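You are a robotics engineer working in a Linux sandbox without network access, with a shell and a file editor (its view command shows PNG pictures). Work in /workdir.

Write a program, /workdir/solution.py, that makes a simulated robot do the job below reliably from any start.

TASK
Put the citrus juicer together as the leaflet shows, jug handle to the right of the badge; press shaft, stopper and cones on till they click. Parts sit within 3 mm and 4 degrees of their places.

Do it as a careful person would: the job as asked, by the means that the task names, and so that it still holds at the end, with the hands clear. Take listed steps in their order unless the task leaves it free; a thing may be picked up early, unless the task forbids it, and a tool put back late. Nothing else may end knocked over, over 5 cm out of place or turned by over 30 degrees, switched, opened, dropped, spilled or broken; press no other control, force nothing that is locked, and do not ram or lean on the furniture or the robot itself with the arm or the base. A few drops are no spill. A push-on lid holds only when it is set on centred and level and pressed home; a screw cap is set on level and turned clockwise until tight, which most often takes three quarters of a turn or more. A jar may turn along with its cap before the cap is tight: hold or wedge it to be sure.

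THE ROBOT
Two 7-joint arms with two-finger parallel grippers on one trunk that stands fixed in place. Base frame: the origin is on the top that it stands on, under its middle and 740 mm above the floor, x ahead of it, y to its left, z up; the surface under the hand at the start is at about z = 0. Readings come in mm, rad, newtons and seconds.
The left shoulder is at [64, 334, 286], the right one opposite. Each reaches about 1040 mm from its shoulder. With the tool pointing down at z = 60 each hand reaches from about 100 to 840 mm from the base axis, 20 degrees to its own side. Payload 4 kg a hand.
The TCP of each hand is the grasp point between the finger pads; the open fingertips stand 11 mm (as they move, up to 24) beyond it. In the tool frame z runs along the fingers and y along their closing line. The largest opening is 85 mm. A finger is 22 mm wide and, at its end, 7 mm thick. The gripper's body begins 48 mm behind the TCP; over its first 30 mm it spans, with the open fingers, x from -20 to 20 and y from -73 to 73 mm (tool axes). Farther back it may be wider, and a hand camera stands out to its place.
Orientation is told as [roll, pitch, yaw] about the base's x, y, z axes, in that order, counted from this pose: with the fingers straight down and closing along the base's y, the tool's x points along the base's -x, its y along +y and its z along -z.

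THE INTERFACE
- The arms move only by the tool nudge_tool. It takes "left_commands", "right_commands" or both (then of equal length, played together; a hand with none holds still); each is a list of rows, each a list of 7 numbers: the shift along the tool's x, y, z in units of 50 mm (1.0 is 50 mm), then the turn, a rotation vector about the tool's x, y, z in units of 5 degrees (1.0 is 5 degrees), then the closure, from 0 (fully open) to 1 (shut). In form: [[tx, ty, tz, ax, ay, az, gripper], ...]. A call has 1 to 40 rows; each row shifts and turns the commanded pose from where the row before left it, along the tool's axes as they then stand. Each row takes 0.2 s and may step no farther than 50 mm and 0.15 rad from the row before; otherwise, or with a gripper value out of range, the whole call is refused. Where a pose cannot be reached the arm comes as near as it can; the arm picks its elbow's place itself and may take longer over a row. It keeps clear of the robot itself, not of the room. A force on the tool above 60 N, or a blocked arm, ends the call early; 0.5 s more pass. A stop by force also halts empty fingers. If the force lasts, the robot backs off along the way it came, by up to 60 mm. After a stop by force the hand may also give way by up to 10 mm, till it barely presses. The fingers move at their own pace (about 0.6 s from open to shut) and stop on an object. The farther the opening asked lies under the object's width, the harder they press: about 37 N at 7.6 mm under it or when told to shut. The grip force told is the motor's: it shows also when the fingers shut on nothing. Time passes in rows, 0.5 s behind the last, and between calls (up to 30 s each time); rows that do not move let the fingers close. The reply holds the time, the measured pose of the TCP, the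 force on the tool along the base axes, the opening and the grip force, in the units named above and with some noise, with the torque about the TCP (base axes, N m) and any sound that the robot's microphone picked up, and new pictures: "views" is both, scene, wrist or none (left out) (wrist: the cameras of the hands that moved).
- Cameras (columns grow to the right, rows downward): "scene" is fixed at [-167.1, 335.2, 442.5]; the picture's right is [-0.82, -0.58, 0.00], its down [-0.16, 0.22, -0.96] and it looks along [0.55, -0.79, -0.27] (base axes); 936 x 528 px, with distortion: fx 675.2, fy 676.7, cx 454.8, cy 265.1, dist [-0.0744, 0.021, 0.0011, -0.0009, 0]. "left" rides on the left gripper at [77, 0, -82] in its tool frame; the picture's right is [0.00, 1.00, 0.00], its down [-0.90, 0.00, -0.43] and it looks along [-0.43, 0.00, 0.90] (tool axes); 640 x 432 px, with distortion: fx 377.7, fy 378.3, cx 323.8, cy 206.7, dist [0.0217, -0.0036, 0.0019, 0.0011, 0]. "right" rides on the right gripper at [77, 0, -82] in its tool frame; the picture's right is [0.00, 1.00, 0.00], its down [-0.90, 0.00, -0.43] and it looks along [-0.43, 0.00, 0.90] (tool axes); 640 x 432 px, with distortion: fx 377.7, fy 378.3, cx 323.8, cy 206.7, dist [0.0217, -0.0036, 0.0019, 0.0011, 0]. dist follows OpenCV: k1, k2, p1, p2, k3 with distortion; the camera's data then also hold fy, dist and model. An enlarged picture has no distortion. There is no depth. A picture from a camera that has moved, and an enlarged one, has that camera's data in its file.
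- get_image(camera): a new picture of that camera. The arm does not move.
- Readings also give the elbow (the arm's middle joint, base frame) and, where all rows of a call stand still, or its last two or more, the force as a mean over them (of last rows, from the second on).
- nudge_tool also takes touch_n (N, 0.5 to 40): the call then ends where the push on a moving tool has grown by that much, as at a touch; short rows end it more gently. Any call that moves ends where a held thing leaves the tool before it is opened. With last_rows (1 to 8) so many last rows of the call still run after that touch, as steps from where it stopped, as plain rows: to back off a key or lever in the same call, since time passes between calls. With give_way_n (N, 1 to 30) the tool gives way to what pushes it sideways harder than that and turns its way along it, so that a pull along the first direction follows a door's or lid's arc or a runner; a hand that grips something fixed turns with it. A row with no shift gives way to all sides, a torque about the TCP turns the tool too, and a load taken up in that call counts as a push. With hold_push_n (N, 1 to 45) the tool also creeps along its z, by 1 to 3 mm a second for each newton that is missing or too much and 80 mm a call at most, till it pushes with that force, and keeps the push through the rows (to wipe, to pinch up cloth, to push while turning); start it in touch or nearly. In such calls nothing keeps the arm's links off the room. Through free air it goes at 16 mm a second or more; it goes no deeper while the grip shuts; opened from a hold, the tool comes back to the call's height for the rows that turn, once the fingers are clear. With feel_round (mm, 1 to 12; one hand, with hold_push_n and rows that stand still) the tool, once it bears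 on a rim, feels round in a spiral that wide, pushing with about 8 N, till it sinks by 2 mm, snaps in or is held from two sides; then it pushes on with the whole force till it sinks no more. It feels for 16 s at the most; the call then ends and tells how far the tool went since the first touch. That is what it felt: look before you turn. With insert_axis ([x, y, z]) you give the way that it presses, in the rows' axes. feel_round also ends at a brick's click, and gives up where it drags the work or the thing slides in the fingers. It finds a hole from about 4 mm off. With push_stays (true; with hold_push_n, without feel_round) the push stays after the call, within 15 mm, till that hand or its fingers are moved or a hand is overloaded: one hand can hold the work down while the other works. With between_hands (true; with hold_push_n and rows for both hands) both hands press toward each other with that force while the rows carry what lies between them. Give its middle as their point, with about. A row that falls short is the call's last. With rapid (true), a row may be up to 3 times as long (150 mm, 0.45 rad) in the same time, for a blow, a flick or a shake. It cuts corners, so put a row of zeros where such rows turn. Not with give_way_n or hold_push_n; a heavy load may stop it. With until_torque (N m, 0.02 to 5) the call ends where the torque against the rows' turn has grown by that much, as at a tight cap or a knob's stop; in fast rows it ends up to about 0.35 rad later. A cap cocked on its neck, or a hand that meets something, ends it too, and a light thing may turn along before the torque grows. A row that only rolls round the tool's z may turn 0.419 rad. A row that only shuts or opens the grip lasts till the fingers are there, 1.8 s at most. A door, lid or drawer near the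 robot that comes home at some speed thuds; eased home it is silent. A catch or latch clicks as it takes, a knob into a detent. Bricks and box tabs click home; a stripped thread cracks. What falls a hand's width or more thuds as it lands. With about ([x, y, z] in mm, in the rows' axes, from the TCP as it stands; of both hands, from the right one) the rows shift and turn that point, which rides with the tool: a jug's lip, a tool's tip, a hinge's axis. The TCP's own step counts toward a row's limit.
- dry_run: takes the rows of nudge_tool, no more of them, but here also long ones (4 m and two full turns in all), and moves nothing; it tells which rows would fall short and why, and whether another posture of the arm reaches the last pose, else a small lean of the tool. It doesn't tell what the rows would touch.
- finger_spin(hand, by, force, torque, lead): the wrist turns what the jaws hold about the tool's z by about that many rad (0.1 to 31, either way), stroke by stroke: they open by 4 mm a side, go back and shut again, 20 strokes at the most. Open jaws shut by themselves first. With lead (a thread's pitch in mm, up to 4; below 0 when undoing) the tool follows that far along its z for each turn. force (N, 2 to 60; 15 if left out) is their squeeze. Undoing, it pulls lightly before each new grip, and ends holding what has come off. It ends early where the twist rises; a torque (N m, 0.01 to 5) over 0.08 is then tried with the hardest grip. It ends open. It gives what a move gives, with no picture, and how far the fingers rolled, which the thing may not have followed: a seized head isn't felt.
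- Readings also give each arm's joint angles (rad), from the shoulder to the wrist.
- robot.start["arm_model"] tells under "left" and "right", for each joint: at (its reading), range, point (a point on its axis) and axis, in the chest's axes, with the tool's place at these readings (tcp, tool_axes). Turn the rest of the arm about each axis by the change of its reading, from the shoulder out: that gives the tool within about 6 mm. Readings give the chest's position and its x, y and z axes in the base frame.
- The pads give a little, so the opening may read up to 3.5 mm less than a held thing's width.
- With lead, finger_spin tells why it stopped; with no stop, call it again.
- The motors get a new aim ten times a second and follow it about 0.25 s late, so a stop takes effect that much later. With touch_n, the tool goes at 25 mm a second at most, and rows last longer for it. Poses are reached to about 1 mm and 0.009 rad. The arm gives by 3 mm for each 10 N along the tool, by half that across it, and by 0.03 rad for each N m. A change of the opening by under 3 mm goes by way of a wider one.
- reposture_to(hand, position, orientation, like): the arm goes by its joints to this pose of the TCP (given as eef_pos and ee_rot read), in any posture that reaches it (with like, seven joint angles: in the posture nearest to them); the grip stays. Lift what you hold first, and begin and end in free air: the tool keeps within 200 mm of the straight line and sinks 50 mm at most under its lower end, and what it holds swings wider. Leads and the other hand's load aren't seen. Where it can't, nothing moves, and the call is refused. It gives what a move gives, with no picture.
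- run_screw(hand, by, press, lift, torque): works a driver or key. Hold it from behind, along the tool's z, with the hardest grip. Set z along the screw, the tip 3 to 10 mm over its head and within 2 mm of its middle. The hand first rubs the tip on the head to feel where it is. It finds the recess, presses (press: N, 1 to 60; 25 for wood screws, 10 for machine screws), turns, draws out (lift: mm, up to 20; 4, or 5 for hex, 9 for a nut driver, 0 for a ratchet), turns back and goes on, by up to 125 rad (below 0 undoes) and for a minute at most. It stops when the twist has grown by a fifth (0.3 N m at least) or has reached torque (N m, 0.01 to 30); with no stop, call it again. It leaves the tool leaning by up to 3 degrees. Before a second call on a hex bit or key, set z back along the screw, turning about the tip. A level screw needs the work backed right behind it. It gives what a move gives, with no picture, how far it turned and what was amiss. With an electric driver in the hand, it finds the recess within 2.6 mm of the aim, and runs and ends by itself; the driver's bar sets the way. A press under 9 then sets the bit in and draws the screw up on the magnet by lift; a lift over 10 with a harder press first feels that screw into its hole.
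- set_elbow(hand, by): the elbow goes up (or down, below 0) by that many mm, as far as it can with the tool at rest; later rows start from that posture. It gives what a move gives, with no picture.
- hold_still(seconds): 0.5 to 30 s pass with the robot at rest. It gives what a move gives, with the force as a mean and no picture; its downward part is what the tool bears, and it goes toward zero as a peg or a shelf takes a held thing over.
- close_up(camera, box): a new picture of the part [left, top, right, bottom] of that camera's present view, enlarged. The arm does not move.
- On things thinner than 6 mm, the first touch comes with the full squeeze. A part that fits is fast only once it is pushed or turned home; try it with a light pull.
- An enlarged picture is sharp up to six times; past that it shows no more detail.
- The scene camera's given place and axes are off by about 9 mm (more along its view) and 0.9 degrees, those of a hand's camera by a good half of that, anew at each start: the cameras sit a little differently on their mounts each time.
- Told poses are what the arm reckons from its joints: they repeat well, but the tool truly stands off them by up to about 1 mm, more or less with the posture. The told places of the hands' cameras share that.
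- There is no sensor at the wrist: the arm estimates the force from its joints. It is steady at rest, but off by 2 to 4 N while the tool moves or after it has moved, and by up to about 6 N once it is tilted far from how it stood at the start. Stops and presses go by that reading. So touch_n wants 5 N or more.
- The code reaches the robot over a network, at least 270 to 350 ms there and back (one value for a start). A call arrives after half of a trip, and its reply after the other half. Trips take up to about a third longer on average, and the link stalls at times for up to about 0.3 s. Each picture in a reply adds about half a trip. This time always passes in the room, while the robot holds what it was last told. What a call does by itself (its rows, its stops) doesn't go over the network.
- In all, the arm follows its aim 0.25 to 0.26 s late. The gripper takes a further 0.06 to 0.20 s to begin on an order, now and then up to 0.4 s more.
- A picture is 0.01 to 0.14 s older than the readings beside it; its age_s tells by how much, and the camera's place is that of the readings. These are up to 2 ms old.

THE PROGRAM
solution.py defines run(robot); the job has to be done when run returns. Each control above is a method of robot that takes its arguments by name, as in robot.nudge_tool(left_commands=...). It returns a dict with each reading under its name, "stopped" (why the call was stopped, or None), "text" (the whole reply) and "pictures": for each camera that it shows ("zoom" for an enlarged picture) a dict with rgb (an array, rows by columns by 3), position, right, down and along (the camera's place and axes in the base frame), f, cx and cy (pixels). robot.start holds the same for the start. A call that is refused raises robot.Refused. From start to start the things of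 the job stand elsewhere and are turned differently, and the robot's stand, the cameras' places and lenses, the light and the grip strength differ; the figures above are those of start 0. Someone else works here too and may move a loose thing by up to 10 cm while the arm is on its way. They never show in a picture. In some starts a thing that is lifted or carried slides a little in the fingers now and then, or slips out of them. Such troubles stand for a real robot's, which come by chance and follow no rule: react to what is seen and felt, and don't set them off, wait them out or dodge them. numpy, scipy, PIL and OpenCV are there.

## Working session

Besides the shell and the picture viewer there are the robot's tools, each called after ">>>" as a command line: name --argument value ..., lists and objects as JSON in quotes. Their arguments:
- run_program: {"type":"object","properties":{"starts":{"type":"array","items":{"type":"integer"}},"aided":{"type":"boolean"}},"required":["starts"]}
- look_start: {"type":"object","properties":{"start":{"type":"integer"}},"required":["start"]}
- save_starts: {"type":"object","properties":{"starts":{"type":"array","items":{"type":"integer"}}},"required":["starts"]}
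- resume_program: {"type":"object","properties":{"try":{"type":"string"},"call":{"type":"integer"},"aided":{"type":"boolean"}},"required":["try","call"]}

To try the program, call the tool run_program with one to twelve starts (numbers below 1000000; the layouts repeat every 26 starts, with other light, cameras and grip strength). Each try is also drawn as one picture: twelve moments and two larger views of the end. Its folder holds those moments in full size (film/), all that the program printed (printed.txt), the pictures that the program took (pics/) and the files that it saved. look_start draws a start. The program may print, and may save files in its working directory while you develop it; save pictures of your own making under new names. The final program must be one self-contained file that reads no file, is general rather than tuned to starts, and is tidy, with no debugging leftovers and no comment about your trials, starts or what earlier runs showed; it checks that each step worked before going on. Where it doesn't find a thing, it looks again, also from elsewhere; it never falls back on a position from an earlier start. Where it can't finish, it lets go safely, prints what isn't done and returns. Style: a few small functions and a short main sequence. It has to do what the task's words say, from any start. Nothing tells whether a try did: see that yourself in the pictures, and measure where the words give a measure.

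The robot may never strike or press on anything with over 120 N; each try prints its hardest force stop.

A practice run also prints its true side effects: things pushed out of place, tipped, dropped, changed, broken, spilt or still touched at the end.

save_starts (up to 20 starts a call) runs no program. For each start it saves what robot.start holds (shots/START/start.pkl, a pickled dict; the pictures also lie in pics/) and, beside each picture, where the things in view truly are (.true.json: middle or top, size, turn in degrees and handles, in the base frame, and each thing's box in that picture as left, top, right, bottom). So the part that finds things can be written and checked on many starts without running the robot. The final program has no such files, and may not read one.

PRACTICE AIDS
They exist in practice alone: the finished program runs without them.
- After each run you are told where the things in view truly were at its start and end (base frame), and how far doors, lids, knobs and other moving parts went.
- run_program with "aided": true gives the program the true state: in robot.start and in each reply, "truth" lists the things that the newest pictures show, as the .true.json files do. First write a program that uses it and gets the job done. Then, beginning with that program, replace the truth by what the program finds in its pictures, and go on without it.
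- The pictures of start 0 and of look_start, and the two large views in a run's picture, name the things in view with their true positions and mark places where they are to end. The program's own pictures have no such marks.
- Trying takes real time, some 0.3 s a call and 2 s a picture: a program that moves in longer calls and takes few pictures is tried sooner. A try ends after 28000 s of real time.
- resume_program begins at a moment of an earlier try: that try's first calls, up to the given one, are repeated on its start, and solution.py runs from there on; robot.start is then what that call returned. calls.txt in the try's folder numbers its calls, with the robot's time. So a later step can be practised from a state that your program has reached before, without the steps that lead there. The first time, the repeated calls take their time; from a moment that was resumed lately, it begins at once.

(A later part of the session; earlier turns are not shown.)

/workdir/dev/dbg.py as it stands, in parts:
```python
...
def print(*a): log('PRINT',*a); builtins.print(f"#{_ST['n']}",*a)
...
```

>>> run_program --starts '[416,417,418,419,420,421,422,423,424,425,426,427]'

```text
start 416: the program ran to its end; ended at 877 s after 388 calls; force stops 0; side effects: none; picture: runs/103_start416/film.png
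truly, at the start (base frame, mm): juicer base middle [315.0, -660.0, 35.0], turned -90.0 degrees; juice jug middle [255.0, -877.0, 35.0], turned -50.0 degrees; fine juice sieve middle [231.0, -473.0, 14.0], turned -3.0 degrees; pulp strainer middle [436.0, -329.0, 17.0], turned 73.0 degrees; pulp wiper middle [449.0, -641.0, 8.0], turned 110.0 degrees; dust cover middle [453.0, -896.0, 37.0], turned -97.0 degrees; drive shaft middle [368.0, -469.0, 52.0], turned 125.0 degrees; spout stopper middle [488.0, -1059.0, 11.0], turned -55.0 degrees; small reamer cone middle [280.0, -324.0, 20.0], turned 166.0 degrees; large reamer cone middle [343.0, -1061.0, 27.0], turned 62.0 degrees; press spindle middle [325.0, -165.0, 31.0], turned -90.0 degrees; three-armed plate middle [427.0, -15.0, 9.0], turned -90.0 degrees; wooden leg middle [300.0, -80.0, 30.0], turned -90.0 degrees; wooden leg middle [300.0, -20.0, 30.0], turned -90.0 degrees; spindle holder middle [325.0, -165.0, 15.0], turned -90.0 degrees; juicer leaflet middle [634.0, -645.0, 133.0], turned -88.0 degrees
truly, at the end (base frame, mm): juicer base middle [315.0, -660.0, 35.0], turned -90.0 degrees; juice jug middle [315.0, -667.0, 97.0], turned -90.0 degrees; fine juice sieve middle [314.0, -660.0, 133.0], turned 14.0 degrees; pulp strainer middle [314.0, -659.0, 144.0], turned 73.0 degrees; pulp wiper middle [314.0, -660.0, 138.0], turned 90.0 degrees; dust cover middle [314.0, -659.0, 191.0], turned -96.0 degrees; drive shaft middle [315.0, -660.0, 114.0], turned 96.0 degrees; spout stopper middle [315.0, -584.0, 127.0], turned 95.0 degrees; small reamer cone middle [315.0, -660.0, 167.0], turned 106.0 degrees; large reamer cone middle [315.0, -660.0, 177.0], turned -120.0 degrees

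start 417: the program ran to its end; ended at 927 s after 453 calls; force stops 0; side effects: none; picture: runs/103_start417/film.png
truly, at the start (base frame, mm): juicer base middle [273.0, -177.0, 35.0], turned -115.0 degrees; juice jug middle [217.0, -454.0, 35.0], turned 96.0 degrees; fine juice sieve middle [250.0, 20.0, 14.0], turned 144.0 degrees; pulp strainer middle [457.0, 195.0, 17.0], turned -139.0 degrees; pulp wiper middle [434.0, -170.0, 8.0], turned -83.0 degrees; dust cover middle [438.0, -377.0, 37.0], turned -106.0 degrees; drive shaft middle [305.0, 211.0, 52.0], turned 130.0 degrees; spout stopper middle [461.0, 79.0, 11.0], turned 13.0 degrees; small reamer cone middle [423.0, -30.0, 20.0], turned -81.0 degrees; large reamer cone middle [479.0, -534.0, 27.0], turned -24.0 degrees; juicer leaflet middle [629.0, -160.0, 133.0], turned -90.0 degrees; press spindle middle [325.0, 335.0, 31.0], turned -90.0 degrees; spindle holder middle [325.0, 335.0, 15.0], turned -90.0 degrees; wooden leg middle [300.0, 420.0, 30.0], turned -90.0 degrees
truly, at the end (base frame, mm): juicer base middle [273.0, -177.0, 35.0], turned -115.0 degrees; juice jug middle [270.0, -181.0, 97.0], turned -114.0 degrees; fine juice sieve middle [273.0, -175.0, 133.0], turned 137.0 degrees; pulp strainer middle [273.0, -176.0, 144.0], turned -96.0 degrees; pulp wiper middle [273.0, -177.0, 138.0], turned -115.0 degrees; dust cover middle [273.0, -176.0, 191.0], turned -20.0 degrees; drive shaft middle [273.0, -177.0, 114.0], turned 165.0 degrees; spout stopper middle [304.0, -105.0, 127.0], turned 21.0 degrees; small reamer cone middle [273.0, -177.0, 167.0], turned -62.0 degrees; large reamer cone middle [273.0, -177.0, 177.0], turned 85.0 degrees; wooden leg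 middle [300.0, 540.0, 30.0], turned -90.0 degrees; wooden leg middle [300.0, 480.0, 30.0], turned -90.0 degrees; pasta press base middle [320.0, 670.0, 48.0], turned -90.0 degrees

start 418: the program ran to its end; ended at 850 s after 396 calls; force stops 0; side effects: none; picture: runs/103_start418/film.png
truly, at the start (base frame, mm): juicer base middle [214.0, -204.0, 35.0], turned -50.0 degrees; juice jug middle [325.0, -416.0, 35.0], turned 178.0 degrees; fine juice sieve middle [131.0, -60.0, 14.0], turned -45.0 degrees; pulp strainer middle [204.0, 211.0, 17.0], turned -142.0 degrees; pulp wiper middle [372.0, -70.0, 8.0], turned 25.0 degrees; dust cover middle [492.0, -241.0, 37.0], turned 72.0 degrees; drive shaft middle [331.0, -161.0, 52.0], turned -154.0 degrees; spout stopper middle [513.0, -390.0, 11.0], turned 175.0 degrees; small reamer cone middle [120.0, 89.0, 20.0], turned -135.0 degrees; large reamer cone middle [633.0, -334.0, 27.0], turned -46.0 degrees; juicer leaflet middle [487.0, 49.0, 133.0], turned -45.0 degrees
truly, at the end (base frame, mm): juicer base middle [214.0, -204.0, 35.0], turned -50.0 degrees; juice jug middle [218.0, -210.0, 97.0], turned -50.0 degrees; fine juice sieve middle [214.0, -205.0, 133.0], turned -48.0 degrees; pulp strainer middle [214.0, -205.0, 144.0], turned 19.0 degrees; pulp wiper middle [214.0, -205.0, 138.0], turned -49.0 degrees; dust cover middle [214.0, -205.0, 191.0], turned 132.0 degrees; drive shaft middle [214.0, -204.0, 114.0], turned -160.0 degrees; spout stopper middle [165.0, -146.0, 127.0], turned -85.0 degrees; small reamer cone middle [214.0, -204.0, 167.0], turned -139.0 degrees; large reamer cone middle [214.0, -204.0, 177.0], turned 54.0 degrees; juicer leaflet middle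 [487.0, 49.0, 133.0], turned -45.0 degrees

start 419: the program ran to its end; ended at 1252 s after 539 calls; force stops 0; side effects: none; picture: runs/103_start419/film.png
truly, at the start (base frame, mm): juicer base middle [212.0, 129.0, 35.0], turned -156.0 degrees; juice jug middle [133.0, -121.0, 35.0], turned 91.0 degrees; fine juice sieve middle [216.0, 422.0, 14.0], turned 79.0 degrees; pulp strainer middle [394.0, 302.0, 17.0], turned -89.0 degrees; pulp wiper middle [375.0, 150.0, 8.0], turned 58.0 degrees; dust cover middle [337.0, -71.0, 37.0], turned -56.0 degrees; drive shaft middle [341.0, 409.0, 52.0], turned 33.0 degrees; spout stopper middle [288.0, 307.0, 11.0], turned -158.0 degrees; small reamer cone middle [542.0, 373.0, 20.0], turned 149.0 degrees; large reamer cone middle [464.0, -233.0, 27.0], turned 18.0 degrees; juicer leaflet middle [579.0, 90.0, 133.0], turned -90.0 degrees; press spindle middle [275.0, 585.0, 31.0], turned -90.0 degrees; three-armed plate middle [377.0, 735.0, 9.0], turned -90.0 degrees; wooden leg middle [250.0, 670.0, 30.0], turned -90.0 degrees; spindle holder middle [275.0, 585.0, 15.0], turned -90.0 degrees; wooden leg middle [250.0, 730.0, 30.0], turned -90.0 degrees
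truly, at the end (base frame, mm): juicer base middle [212.0, 129.0, 35.0], turned -156.0 degrees; juice jug middle [206.0, 127.0, 97.0], turned -155.0 degrees; fine juice sieve middle [212.0, 129.0, 133.0], turned 178.0 degrees; pulp strainer middle [212.0, 128.0, 144.0], turned -19.0 degrees; pulp wiper middle [211.0, 129.0, 138.0], turned 25.0 degrees; dust cover middle [211.0, 128.0, 191.0], turned -1.0 degrees; drive shaft middle [212.0, 129.0, 114.0], turned -132.0 degrees; spout stopper middle [282.0, 161.0, 127.0], turned 33.0 degrees; small reamer cone middle [212.0, 129.0, 167.0], turned 38.0 degrees; large reamer cone middle [212.0, 129.0, 177.0], turned 58.0 degrees; press spindle middle [275.0, 585.0, 31.0], turned -90.0 degrees; wooden leg middle [250.0, 670.0, 30.0], turned -90.0 degrees; wooden leg middle [250.0, 730.0, 30.0], turned -90.0 degrees; thumb nut middle [185.0, 665.0, 7.0], turned -90.0 degrees; spindle holder middle [275.0, 585.0, 15.0], turned -90.0 degrees; thumb nut middle [185.0, 730.0, 7.0], turned -90.0 degrees
Setback: the hand has met something or lost its load
Setback: the hand has met something or lost its load
Setback: the hand has met something or lost its load

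start 420: the program ran to its end; ended at 829 s after 391 calls; force stops 0; side effects: none; picture: runs/103_start420/film.png
truly, at the start (base frame, mm): juicer base middle [337.0, -177.0, 35.0], turned 87.0 degrees; juice jug middle [262.0, -430.0, 35.0], turned -109.0 degrees; fine juice sieve middle [145.0, 58.0, 14.0], turned -83.0 degrees; pulp strainer middle [365.0, 82.0, 17.0], turned -92.0 degrees; pulp wiper middle [460.0, -58.0, 8.0], turned -179.0 degrees; dust cover middle [458.0, -391.0, 37.0], turned -91.0 degrees; drive shaft middle [456.0, 187.0, 52.0], turned 38.0 degrees; spout stopper middle [303.0, -16.0, 11.0], turned 144.0 degrees; small reamer cone middle [343.0, 203.0, 20.0], turned -54.0 degrees; large reamer cone middle [351.0, -633.0, 27.0], turned -152.0 degrees; juicer leaflet middle [629.0, -160.0, 133.0], turned -90.0 degrees; press spindle middle [325.0, 335.0, 31.0], turned -90.0 degrees; spindle holder middle [325.0, 335.0, 15.0], turned -90.0 degrees; wooden leg middle [300.0, 420.0, 30.0], turned -90.0 degrees
truly, at the end (base frame, mm): juicer base middle [337.0, -177.0, 35.0], turned 87.0 degrees; juice jug middle [339.0, -171.0, 97.0], turned 87.0 degrees; fine juice sieve middle [338.0, -177.0, 133.0], turned -177.0 degrees; pulp strainer middle [338.0, -176.0, 144.0], turned -127.0 degrees; pulp wiper middle [338.0, -177.0, 138.0], turned 86.0 degrees; dust cover middle [338.0, -176.0, 191.0], turned -49.0 degrees; drive shaft middle [337.0, -177.0, 114.0], turned -11.0 degrees; spout stopper middle [334.0, -254.0, 127.0], turned 156.0 degrees; small reamer cone middle [337.0, -177.0, 167.0], turned -71.0 degrees; large reamer cone middle [337.0, -177.0, 177.0], turned 9.0 degrees; wooden leg middle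 [300.0, 540.0, 30.0], turned -90.0 degrees; wooden leg middle [300.0, 480.0, 30.0], turned -90.0 degrees; pasta press base middle [320.0, 670.0, 48.0], turned -90.0 degrees
Setback: the fine juice sieve is not where it was

start 421: the program ran to its end; ended at 860 s after 397 calls; force stops 0; side effects: none; picture: runs/103_start421/film.png
truly, at the start (base frame, mm): juicer base middle [268.0, -689.0, 35.0], turned -95.0 degrees; juice jug middle [154.0, -948.0, 35.0], turned 109.0 degrees; fine juice sieve middle [297.0, -517.0, 14.0], turned -96.0 degrees; pulp strainer middle [466.0, -409.0, 17.0], turned -133.0 degrees; pulp wiper middle [494.0, -684.0, 8.0], turned -87.0 degrees; dust cover middle [399.0, -910.0, 37.0], turned -117.0 degrees; drive shaft middle [410.0, -608.0, 52.0], turned 169.0 degrees; spout stopper middle [387.0, -790.0, 11.0], turned 156.0 degrees; small reamer cone middle [209.0, -394.0, 20.0], turned 117.0 degrees; large reamer cone middle [301.0, -1166.0, 27.0], turned -69.0 degrees; pasta press leaflet middle [629.0, 70.0, 133.0], turned -90.0 degrees; three-armed plate middle [427.0, -115.0, 9.0], turned -90.0 degrees; wooden leg middle [300.0, -60.0, 30.0], turned -90.0 degrees; wooden leg middle [300.0, -120.0, 30.0], turned -90.0 degrees; wooden leg middle [300.0, -180.0, 30.0], turned -90.0 degrees; pasta press base middle [320.0, 70.0, 48.0], turned -90.0 degrees
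truly, at the end (base frame, mm): juicer base middle [268.0, -689.0, 35.0], turned -95.0 degrees; juice jug middle [268.0, -695.0, 97.0], turned -95.0 degrees; fine juice sieve middle [268.0, -689.0, 133.0], turned -26.0 degrees; pulp strainer middle [268.0, -689.0, 144.0], turned 163.0 degrees; pulp wiper middle [268.0, -689.0, 138.0], turned -95.0 degrees; dust cover middle [269.0, -689.0, 191.0], turned -61.0 degrees; drive shaft middle [268.0, -689.0, 114.0], turned 152.0 degrees; spout stopper middle [275.0, -612.0, 127.0], turned 150.0 degrees; small reamer cone middle [268.0, -689.0, 167.0], turned 79.0 degrees; large reamer cone middle [268.0, -689.0, 177.0], turned -57.0 degrees

start 422: the program ran to its end; ended at 821 s after 364 calls; force stops 0; side effects: none; picture: runs/103_start422/film.png
truly, at the start (base frame, mm): juicer base middle [316.0, -367.0, 35.0], turned -87.0 degrees; juice jug middle [261.0, -555.0, 35.0], turned 12.0 degrees; fine juice sieve middle [181.0, -137.0, 14.0], turned 94.0 degrees; pulp strainer middle [397.0, -146.0, 17.0], turned -53.0 degrees; pulp wiper middle [448.0, -371.0, 8.0], turned -103.0 degrees; dust cover middle [451.0, -570.0, 37.0], turned -83.0 degrees; drive shaft middle [436.0, -456.0, 52.0], turned -78.0 degrees; spout stopper middle [525.0, -740.0, 11.0], turned 143.0 degrees; small reamer cone middle [313.0, 5.0, 20.0], turned 170.0 degrees; juicer leaflet middle [634.0, -356.0, 133.0], turned -89.0 degrees; three-armed plate middle [427.0, 285.0, 9.0], turned -90.0 degrees
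truly, at the end (base frame, mm): juicer base middle [316.0, -367.0, 35.0], turned -87.0 degrees; juice jug middle [317.0, -373.0, 97.0], turned -87.0 degrees; fine juice sieve middle [316.0, -367.0, 133.0], turned 97.0 degrees; pulp strainer middle [316.0, -367.0, 144.0], turned -50.0 degrees; pulp wiper middle [316.0, -367.0, 138.0], turned -87.0 degrees; dust cover middle [316.0, -367.0, 191.0], turned -95.0 degrees; drive shaft middle [316.0, -367.0, 114.0], turned -91.0 degrees; spout stopper middle [312.0, -290.0, 127.0], turned 147.0 degrees; small reamer cone middle [316.0, -367.0, 167.0], turned -180.0 degrees; large reamer cone middle [316.0, -367.0, 177.0], turned 52.0 degrees

start 423: the program ran to its end; ended at 916 s after 410 calls; force stops 0; side effects: none; picture: runs/103_start423/film.png
truly, at the start (base frame, mm): juicer base middle [232.0, -242.0, 35.0], turned -48.0 degrees; juice jug middle [339.0, -403.0, 35.0], turned -44.0 degrees; fine juice sieve middle [106.0, -137.0, 14.0], turned 131.0 degrees; pulp strainer middle [158.0, 96.0, 17.0], turned -19.0 degrees; pulp wiper middle [380.0, -156.0, 8.0], turned 56.0 degrees; dust cover middle [490.0, -267.0, 37.0], turned -48.0 degrees; drive shaft middle [165.0, -57.0, 52.0], turned 126.0 degrees; spout stopper middle [415.0, -513.0, 11.0], turned 167.0 degrees; small reamer cone middle [5.0, -214.0, 20.0], turned -143.0 degrees; large reamer cone middle [625.0, -449.0, 27.0], turned 155.0 degrees; juicer leaflet middle [500.0, -20.0, 133.0], turned -45.0 degrees
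truly, at the end (base frame, mm): juicer base middle [232.0, -242.0, 35.0], turned -48.0 degrees; juice jug middle [236.0, -247.0, 97.0], turned -48.0 degrees; fine juice sieve middle [232.0, -242.0, 133.0], turned 25.0 degrees; pulp strainer middle [233.0, -242.0, 144.0], turned -126.0 degrees; pulp wiper middle [233.0, -242.0, 138.0], turned 132.0 degrees; dust cover middle [233.0, -242.0, 191.0], turned -6.0 degrees; drive shaft middle [232.0, -242.0, 114.0], turned 124.0 degrees; spout stopper middle [180.0, -186.0, 127.0], turned -31.0 degrees; small reamer cone middle [232.0, -242.0, 167.0], turned -70.0 degrees; large reamer cone middle [232.0, -242.0, 177.0], turned 151.0 degrees; juicer leaflet middle [500.0, -20.0, 133.0], turned -45.0 degrees

start 424: the program ran to its end; ended at 861 s after 407 calls; force stops 0; side effects: none; picture: runs/103_start424/film.png
truly, at the start (base frame, mm): juicer base middle [358.0, -379.0, 35.0], turned -73.0 degrees; juice jug middle [111.0, -525.0, 35.0], turned -64.0 degrees; fine juice sieve middle [200.0, -149.0, 14.0], turned 141.0 degrees; pulp strainer middle [390.0, -183.0, 17.0], turned -115.0 degrees; pulp wiper middle [483.0, -391.0, 8.0], turned -96.0 degrees; dust cover middle [628.0, -638.0, 37.0], turned 164.0 degrees; drive shaft middle [225.0, -346.0, 52.0], turned -126.0 degrees; spout stopper middle [495.0, -542.0, 11.0], turned -84.0 degrees; small reamer cone middle [473.0, -37.0, 20.0], turned -158.0 degrees; large reamer cone middle [472.0, -746.0, 27.0], turned 177.0 degrees; juicer leaflet middle [625.0, -270.0, 133.0], turned -91.0 degrees; press spindle middle [325.0, 135.0, 31.0], turned -90.0 degrees; spindle holder middle [325.0, 135.0, 15.0], turned -90.0 degrees
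truly, at the end (base frame, mm): juicer base middle [358.0, -379.0, 35.0], turned -73.0 degrees; juice jug middle [360.0, -385.0, 97.0], turned -73.0 degrees; fine juice sieve middle [359.0, -378.0, 133.0], turned -21.0 degrees; pulp strainer middle [360.0, -379.0, 144.0], turned -84.0 degrees; pulp wiper middle [359.0, -379.0, 138.0], turned -73.0 degrees; dust cover middle [360.0, -378.0, 191.0], turned -150.0 degrees; drive shaft middle [358.0, -379.0, 114.0], turned -138.0 degrees; spout stopper middle [336.0, -305.0, 127.0], turned -51.0 degrees; small reamer cone middle [358.0, -379.0, 167.0], turned 128.0 degrees; large reamer cone middle [358.0, -379.0, 177.0], turned -107.0 degrees
Setback: the fine juice sieve is not where it was
Setback: the small reamer cone is not where it was

start 425: the program ran to its end; ended at 843 s after 396 calls; force stops 0; side effects: none; picture: runs/103_start425/film.png
truly, at the start (base frame, mm): juicer base middle [279.0, -189.0, 35.0], turned -46.0 degrees; juice jug middle [317.0, -447.0, 35.0], turned -126.0 degrees; fine juice sieve middle [126.0, -92.0, 14.0], turned -71.0 degrees; pulp strainer middle [214.0, 60.0, 17.0], turned -37.0 degrees; pulp wiper middle [342.0, -40.0, 8.0], turned 70.0 degrees; dust cover middle [463.0, -251.0, 37.0], turned -63.0 degrees; drive shaft middle [227.0, 223.0, 52.0], turned 140.0 degrees; spout stopper middle [424.0, -89.0, 11.0], turned -130.0 degrees; small reamer cone middle [98.0, 173.0, 20.0], turned 0.0 degrees; large reamer cone middle [580.0, -478.0, 27.0], turned -30.0 degrees; juicer leaflet middle [452.0, 85.0, 133.0], turned -45.0 degrees
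truly, at the end (base frame, mm): juicer base middle [279.0, -189.0, 35.0], turned -46.0 degrees; juice jug middle [283.0, -194.0, 97.0], turned -46.0 degrees; fine juice sieve middle [279.0, -189.0, 133.0], turned -52.0 degrees; pulp strainer middle [279.0, -189.0, 144.0], turned 7.0 degrees; pulp wiper middle [279.0, -189.0, 138.0], turned 134.0 degrees; dust cover middle [279.0, -189.0, 191.0], turned -19.0 degrees; drive shaft middle [279.0, -189.0, 114.0], turned 153.0 degrees; spout stopper middle [226.0, -134.0, 127.0], turned 4.0 degrees; small reamer cone middle [279.0, -189.0, 167.0], turned -1.0 degrees; large reamer cone middle [279.0, -189.0, 177.0], turned 58.0 degrees; juicer leaflet middle [452.0, 85.0, 133.0], turned -45.0 degrees
Setback: the hand has met something or lost its load

start 426: the program ran to its end; ended at 866 s after 382 calls; force stops 0; side effects: none; picture: runs/103_start426/film.png
truly, at the start (base frame, mm): juicer base middle [285.0, 79.0, 35.0], turned -69.0 degrees; juice jug middle [176.0, -135.0, 35.0], turned -177.0 degrees; fine juice sieve middle [208.0, 339.0, 14.0], turned 107.0 degrees; pulp strainer middle [457.0, 248.0, 17.0], turned -85.0 degrees; pulp wiper middle [444.0, -9.0, 8.0], turned -1.0 degrees; dust cover middle [425.0, -193.0, 37.0], turned -99.0 degrees; drive shaft middle [436.0, 115.0, 52.0], turned 95.0 degrees; spout stopper middle [438.0, 48.0, 11.0], turned -58.0 degrees; small reamer cone middle [367.0, 386.0, 20.0], turned -153.0 degrees; large reamer cone middle [338.0, -325.0, 27.0], turned -92.0 degrees; press spindle middle [325.0, 535.0, 31.0], turned -90.0 degrees; juicer leaflet middle [638.0, 68.0, 133.0], turned -91.0 degrees; spindle holder middle [325.0,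 535.0, 15.0], turned -90.0 degrees; wooden leg middle [300.0, 620.0, 30.0], turned -90.0 degrees; wooden leg middle [300.0, 680.0, 30.0], turned -90.0 degrees; three-armed plate middle [427.0, 685.0, 9.0], turned -90.0 degrees
truly, at the end (base frame, mm): juicer base middle [285.0, 79.0, 35.0], turned -69.0 degrees; juice jug middle [288.0, 73.0, 97.0], turned -69.0 degrees; fine juice sieve middle [286.0, 79.0, 133.0], turned -98.0 degrees; pulp strainer middle [285.0, 79.0, 144.0], turned 101.0 degrees; pulp wiper middle [286.0, 80.0, 138.0], turned 111.0 degrees; dust cover middle [285.0, 79.0, 191.0], turned -32.0 degrees; drive shaft middle [285.0, 79.0, 114.0], turned 102.0 degrees; spout stopper middle [257.0, 150.0, 127.0], turned -38.0 degrees; small reamer cone middle [285.0, 79.0, 167.0], turned 138.0 degrees; large reamer cone middle [285.0, 79.0, 177.0], turned -39.0 degrees; press spindle middle [325.0, 535.0, 31.0], turned -90.0 degrees; spindle holder middle [325.0, 535.0, 15.0], turned -90.0 degrees

start 427: the program ran to its end; ended at 765 s after 369 calls; force stops 0; side effects: none; picture: runs/103_start427/film.png
truly, at the start (base frame, mm): juicer base middle [309.0, -164.0, 35.0], turned -89.0 degrees; juice jug middle [322.0, -566.0, 35.0], turned -7.0 degrees; fine juice sieve middle [181.0, 12.0, 14.0], turned 52.0 degrees; pulp strainer middle [442.0, 56.0, 17.0], turned -108.0 degrees; pulp wiper middle [488.0, -214.0, 8.0], turned 107.0 degrees; dust cover middle [305.0, -391.0, 37.0], turned 151.0 degrees; drive shaft middle [330.0, 115.0, 52.0], turned 8.0 degrees; spout stopper middle [463.0, -385.0, 11.0], turned 68.0 degrees; small reamer cone middle [406.0, 195.0, 20.0], turned 41.0 degrees; large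 reamer cone middle [560.0, -489.0, 27.0], turned 9.0 degrees; juicer leaflet middle [630.0, -175.0, 133.0], turned -90.0 degrees; press spindle middle [325.0, 335.0, 31.0], turned -90.0 degrees; spindle holder middle [325.0, 335.0, 15.0], turned -90.0 degrees; wooden leg middle [300.0, 420.0, 30.0], turned -90.0 degrees; thumb nut middle [235.0, 415.0, 7.0], turned -90.0 degrees
truly, at the end (base frame, mm): juicer base middle [309.0, -164.0, 35.0], turned -89.0 degrees; juice jug middle [310.0, -169.0, 97.0], turned -89.0 degrees; fine juice sieve middle [310.0, -164.0, 133.0], turned -7.0 degrees; pulp strainer middle [310.0, -163.0, 144.0], turned -139.0 degrees; pulp wiper middle [309.0, -164.0, 138.0], turned 91.0 degrees; dust cover middle [310.0, -163.0, 191.0], turned -118.0 degrees; drive shaft middle [309.0, -164.0, 114.0], turned 26.0 degrees; spout stopper middle [308.0, -86.0, 127.0], turned 127.0 degrees; small reamer cone middle [309.0, -164.0, 167.0], turned 62.0 degrees; large reamer cone middle [309.0, -164.0, 177.0], turned 86.0 degrees; wooden leg middle [300.0, 540.0, 30.0], turned -90.0 degrees; wooden leg middle [300.0, 480.0, 30.0], turned -90.0 degrees; pasta press base middle [320.0, 670.0, 48.0], turned -90.0 degrees; thumb nut middle [235.0, 480.0, 7.0], turned -90.0 degrees
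```

```bash
cd /workdir && ls runs/103_start419 | head; head -c 600 runs/103_start419/calls.txt; echo; for d in runs/103_*; do echo $d snap $(grep -c snap $d/calls.txt) pop $(grep -c -w pop $d/calls.txt) thud $(grep -c thud $d/calls.txt); done
cat > dev/endcheck.py <<'E'
import numpy as np,sys
# start, base x y yaw, jug x y yaw, sieve, strainer, wiper x y yaw, cover, shaft, stopper, small, large
for l in sys.stdin:
    v=list(map(float,l.split())); s=int(v[0]); b=np.array(v[1:3]); a=np.radians(v[3]); u=np.array([np.cos(a),np.sin(a)])
    P=dict(jug=np.array(v[4:6])-5.7*u,sieve=v[7:9],strainer=v[9:11],wiper=v[11:13],cover=v[14:16],stopper=np.array(v[16:18])+77*u)
    e={k:np.linalg.norm(np.array(p)-b) for k,p in P.items()}; k=max(e,key=e.get)
    print(s,'worst',k,round(e[k],1),'mm; jug',v[6]-v[3],'deg; wiper',(v[13]-v[3]+90)%180-90,'deg')
E
python3 dev/endcheck.py <<'E'
416 315 -660 -90 315 -667 -90 314 -660 314 -659 314 -660 90 314 -659 315 -584
417 273 -177 -115 270 -181 -114 273 -175 273 -176 273 -177 -115 273 -176 304 -105
418 214 -204 -50 218 -210 -50 214 -205 214 -205 214 -205 -49 214 -205 165 -146
419 212 129 -156 206 127 -155 212 129 212 128 211 129 25 211 128 282 161
420 337 -177 87 339 -171 87 338 -177 338 -176 338 -177 86 338 -176 334 -254
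421 268 -689 -95 268 -695 -95 268 -689 268 -689 268 -689 -95 269 -689 275 -612
422 316 -367 -87 317 -373 -87 316 -367 316 -367 316 -367 -87 316 -367 312 -290
423 232 -242 -48 236 -247 -48 232 -242 233 -242 233 -242 132 233 -242 180 -186
424 358 -379 -73 360 -385 -73 359 -378 360 -379 359 -379 -73 360 -378 336 -305
425 279 -189 -46 283 -194 -46 279 -189 279 -189 279 -189 134 279 -189 226 -134
426 285 79 -69 288 73 -69 286 79 285 79 286 80 111 285 79 257 150
427 309 -164 -89 310 -169 -89 310 -164 310 -163 309 -164 91 310 -163 308 -86
E
```

```text
calls.txt
film
film.png
pics
printed.txt
solution.py
1 2.2 s reposture_to
2 2.5 s get_image
3 7.4 s reposture_to
4 7.7 s get_image
5 12.6 s reposture_to
6 12.9 s get_image
7 17.8 s reposture_to
8 18.1 s get_image
9 23.0 s reposture_to
10 23.4 s get_image
11 25.9 s reposture_to
12 26.2 s get_image
13 31.1 s reposture_to
14 31.4 s get_image
15 36.3 s reposture_to
16 36.6 s get_image
17 41.5 s reposture_to
18 41.8 s get_image
19 46.6 s reposture_to
20 47.0 s get_image
21 64.9 s reposture_to
22 69.5 s reposture_to
23 69.9 s close_up
24 72.9 s reposture_to
25 73.2 s close_up
26 77.5 s reposture_to
27 77.9 s close_up
28 80.6 s reposture_to
29 81.0 s c
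runs/103_start416 snap 0 pop 0 thud 0
runs/103_start417 snap 0 pop 0 thud 0
runs/103_start418 snap 0 pop 0 thud 0
runs/103_start419 snap 0 pop 0 thud 0
runs/103_start420 snap 0 pop 0 thud 0
runs/103_start421 snap 0 pop 0 thud 0
runs/103_start422 snap 0 pop 0 thud 0
runs/103_start423 snap 0 pop 0 thud 0
runs/103_start424 snap 0 pop 0 thud 0
runs/103_start425 snap 0 pop 0 thud 0
runs/103_start426 snap 0 pop 0 thud 0
runs/103_start427 snap 0 pop 0 thud 0
416 worst strainer 1.4 mm; jug 0.0 deg; wiper 0.0 deg
417 worst stopper 2.7 mm; jug 1.0 deg; wiper 0.0 deg
418 worst jug 1.7 mm; jug 0.0 deg; wiper 1.0 deg
419 worst cover 1.4 mm; jug 1.0 deg; wiper 1.0 deg
420 worst jug 1.7 mm; jug 0.0 deg; wiper -1.0 deg
421 worst cover 1.0 mm; jug 0.0 deg; wiper 0.0 deg
422 worst jug 0.8 mm; jug 0.0 deg; wiper 0.0 deg
423 worst stopper 1.3 mm; jug 0.0 deg; wiper 0.0 deg
424 worst cover 2.2 mm; jug 0.0 deg; wiper 0.0 deg
425 worst jug 0.9 mm; jug 0.0 deg; wiper 0.0 deg
426 worst wiper 1.4 mm; jug 0.0 deg; wiper 0.0 deg
427 worst strainer 1.4 mm; jug 0.0 deg; wiper 0.0 deg
```

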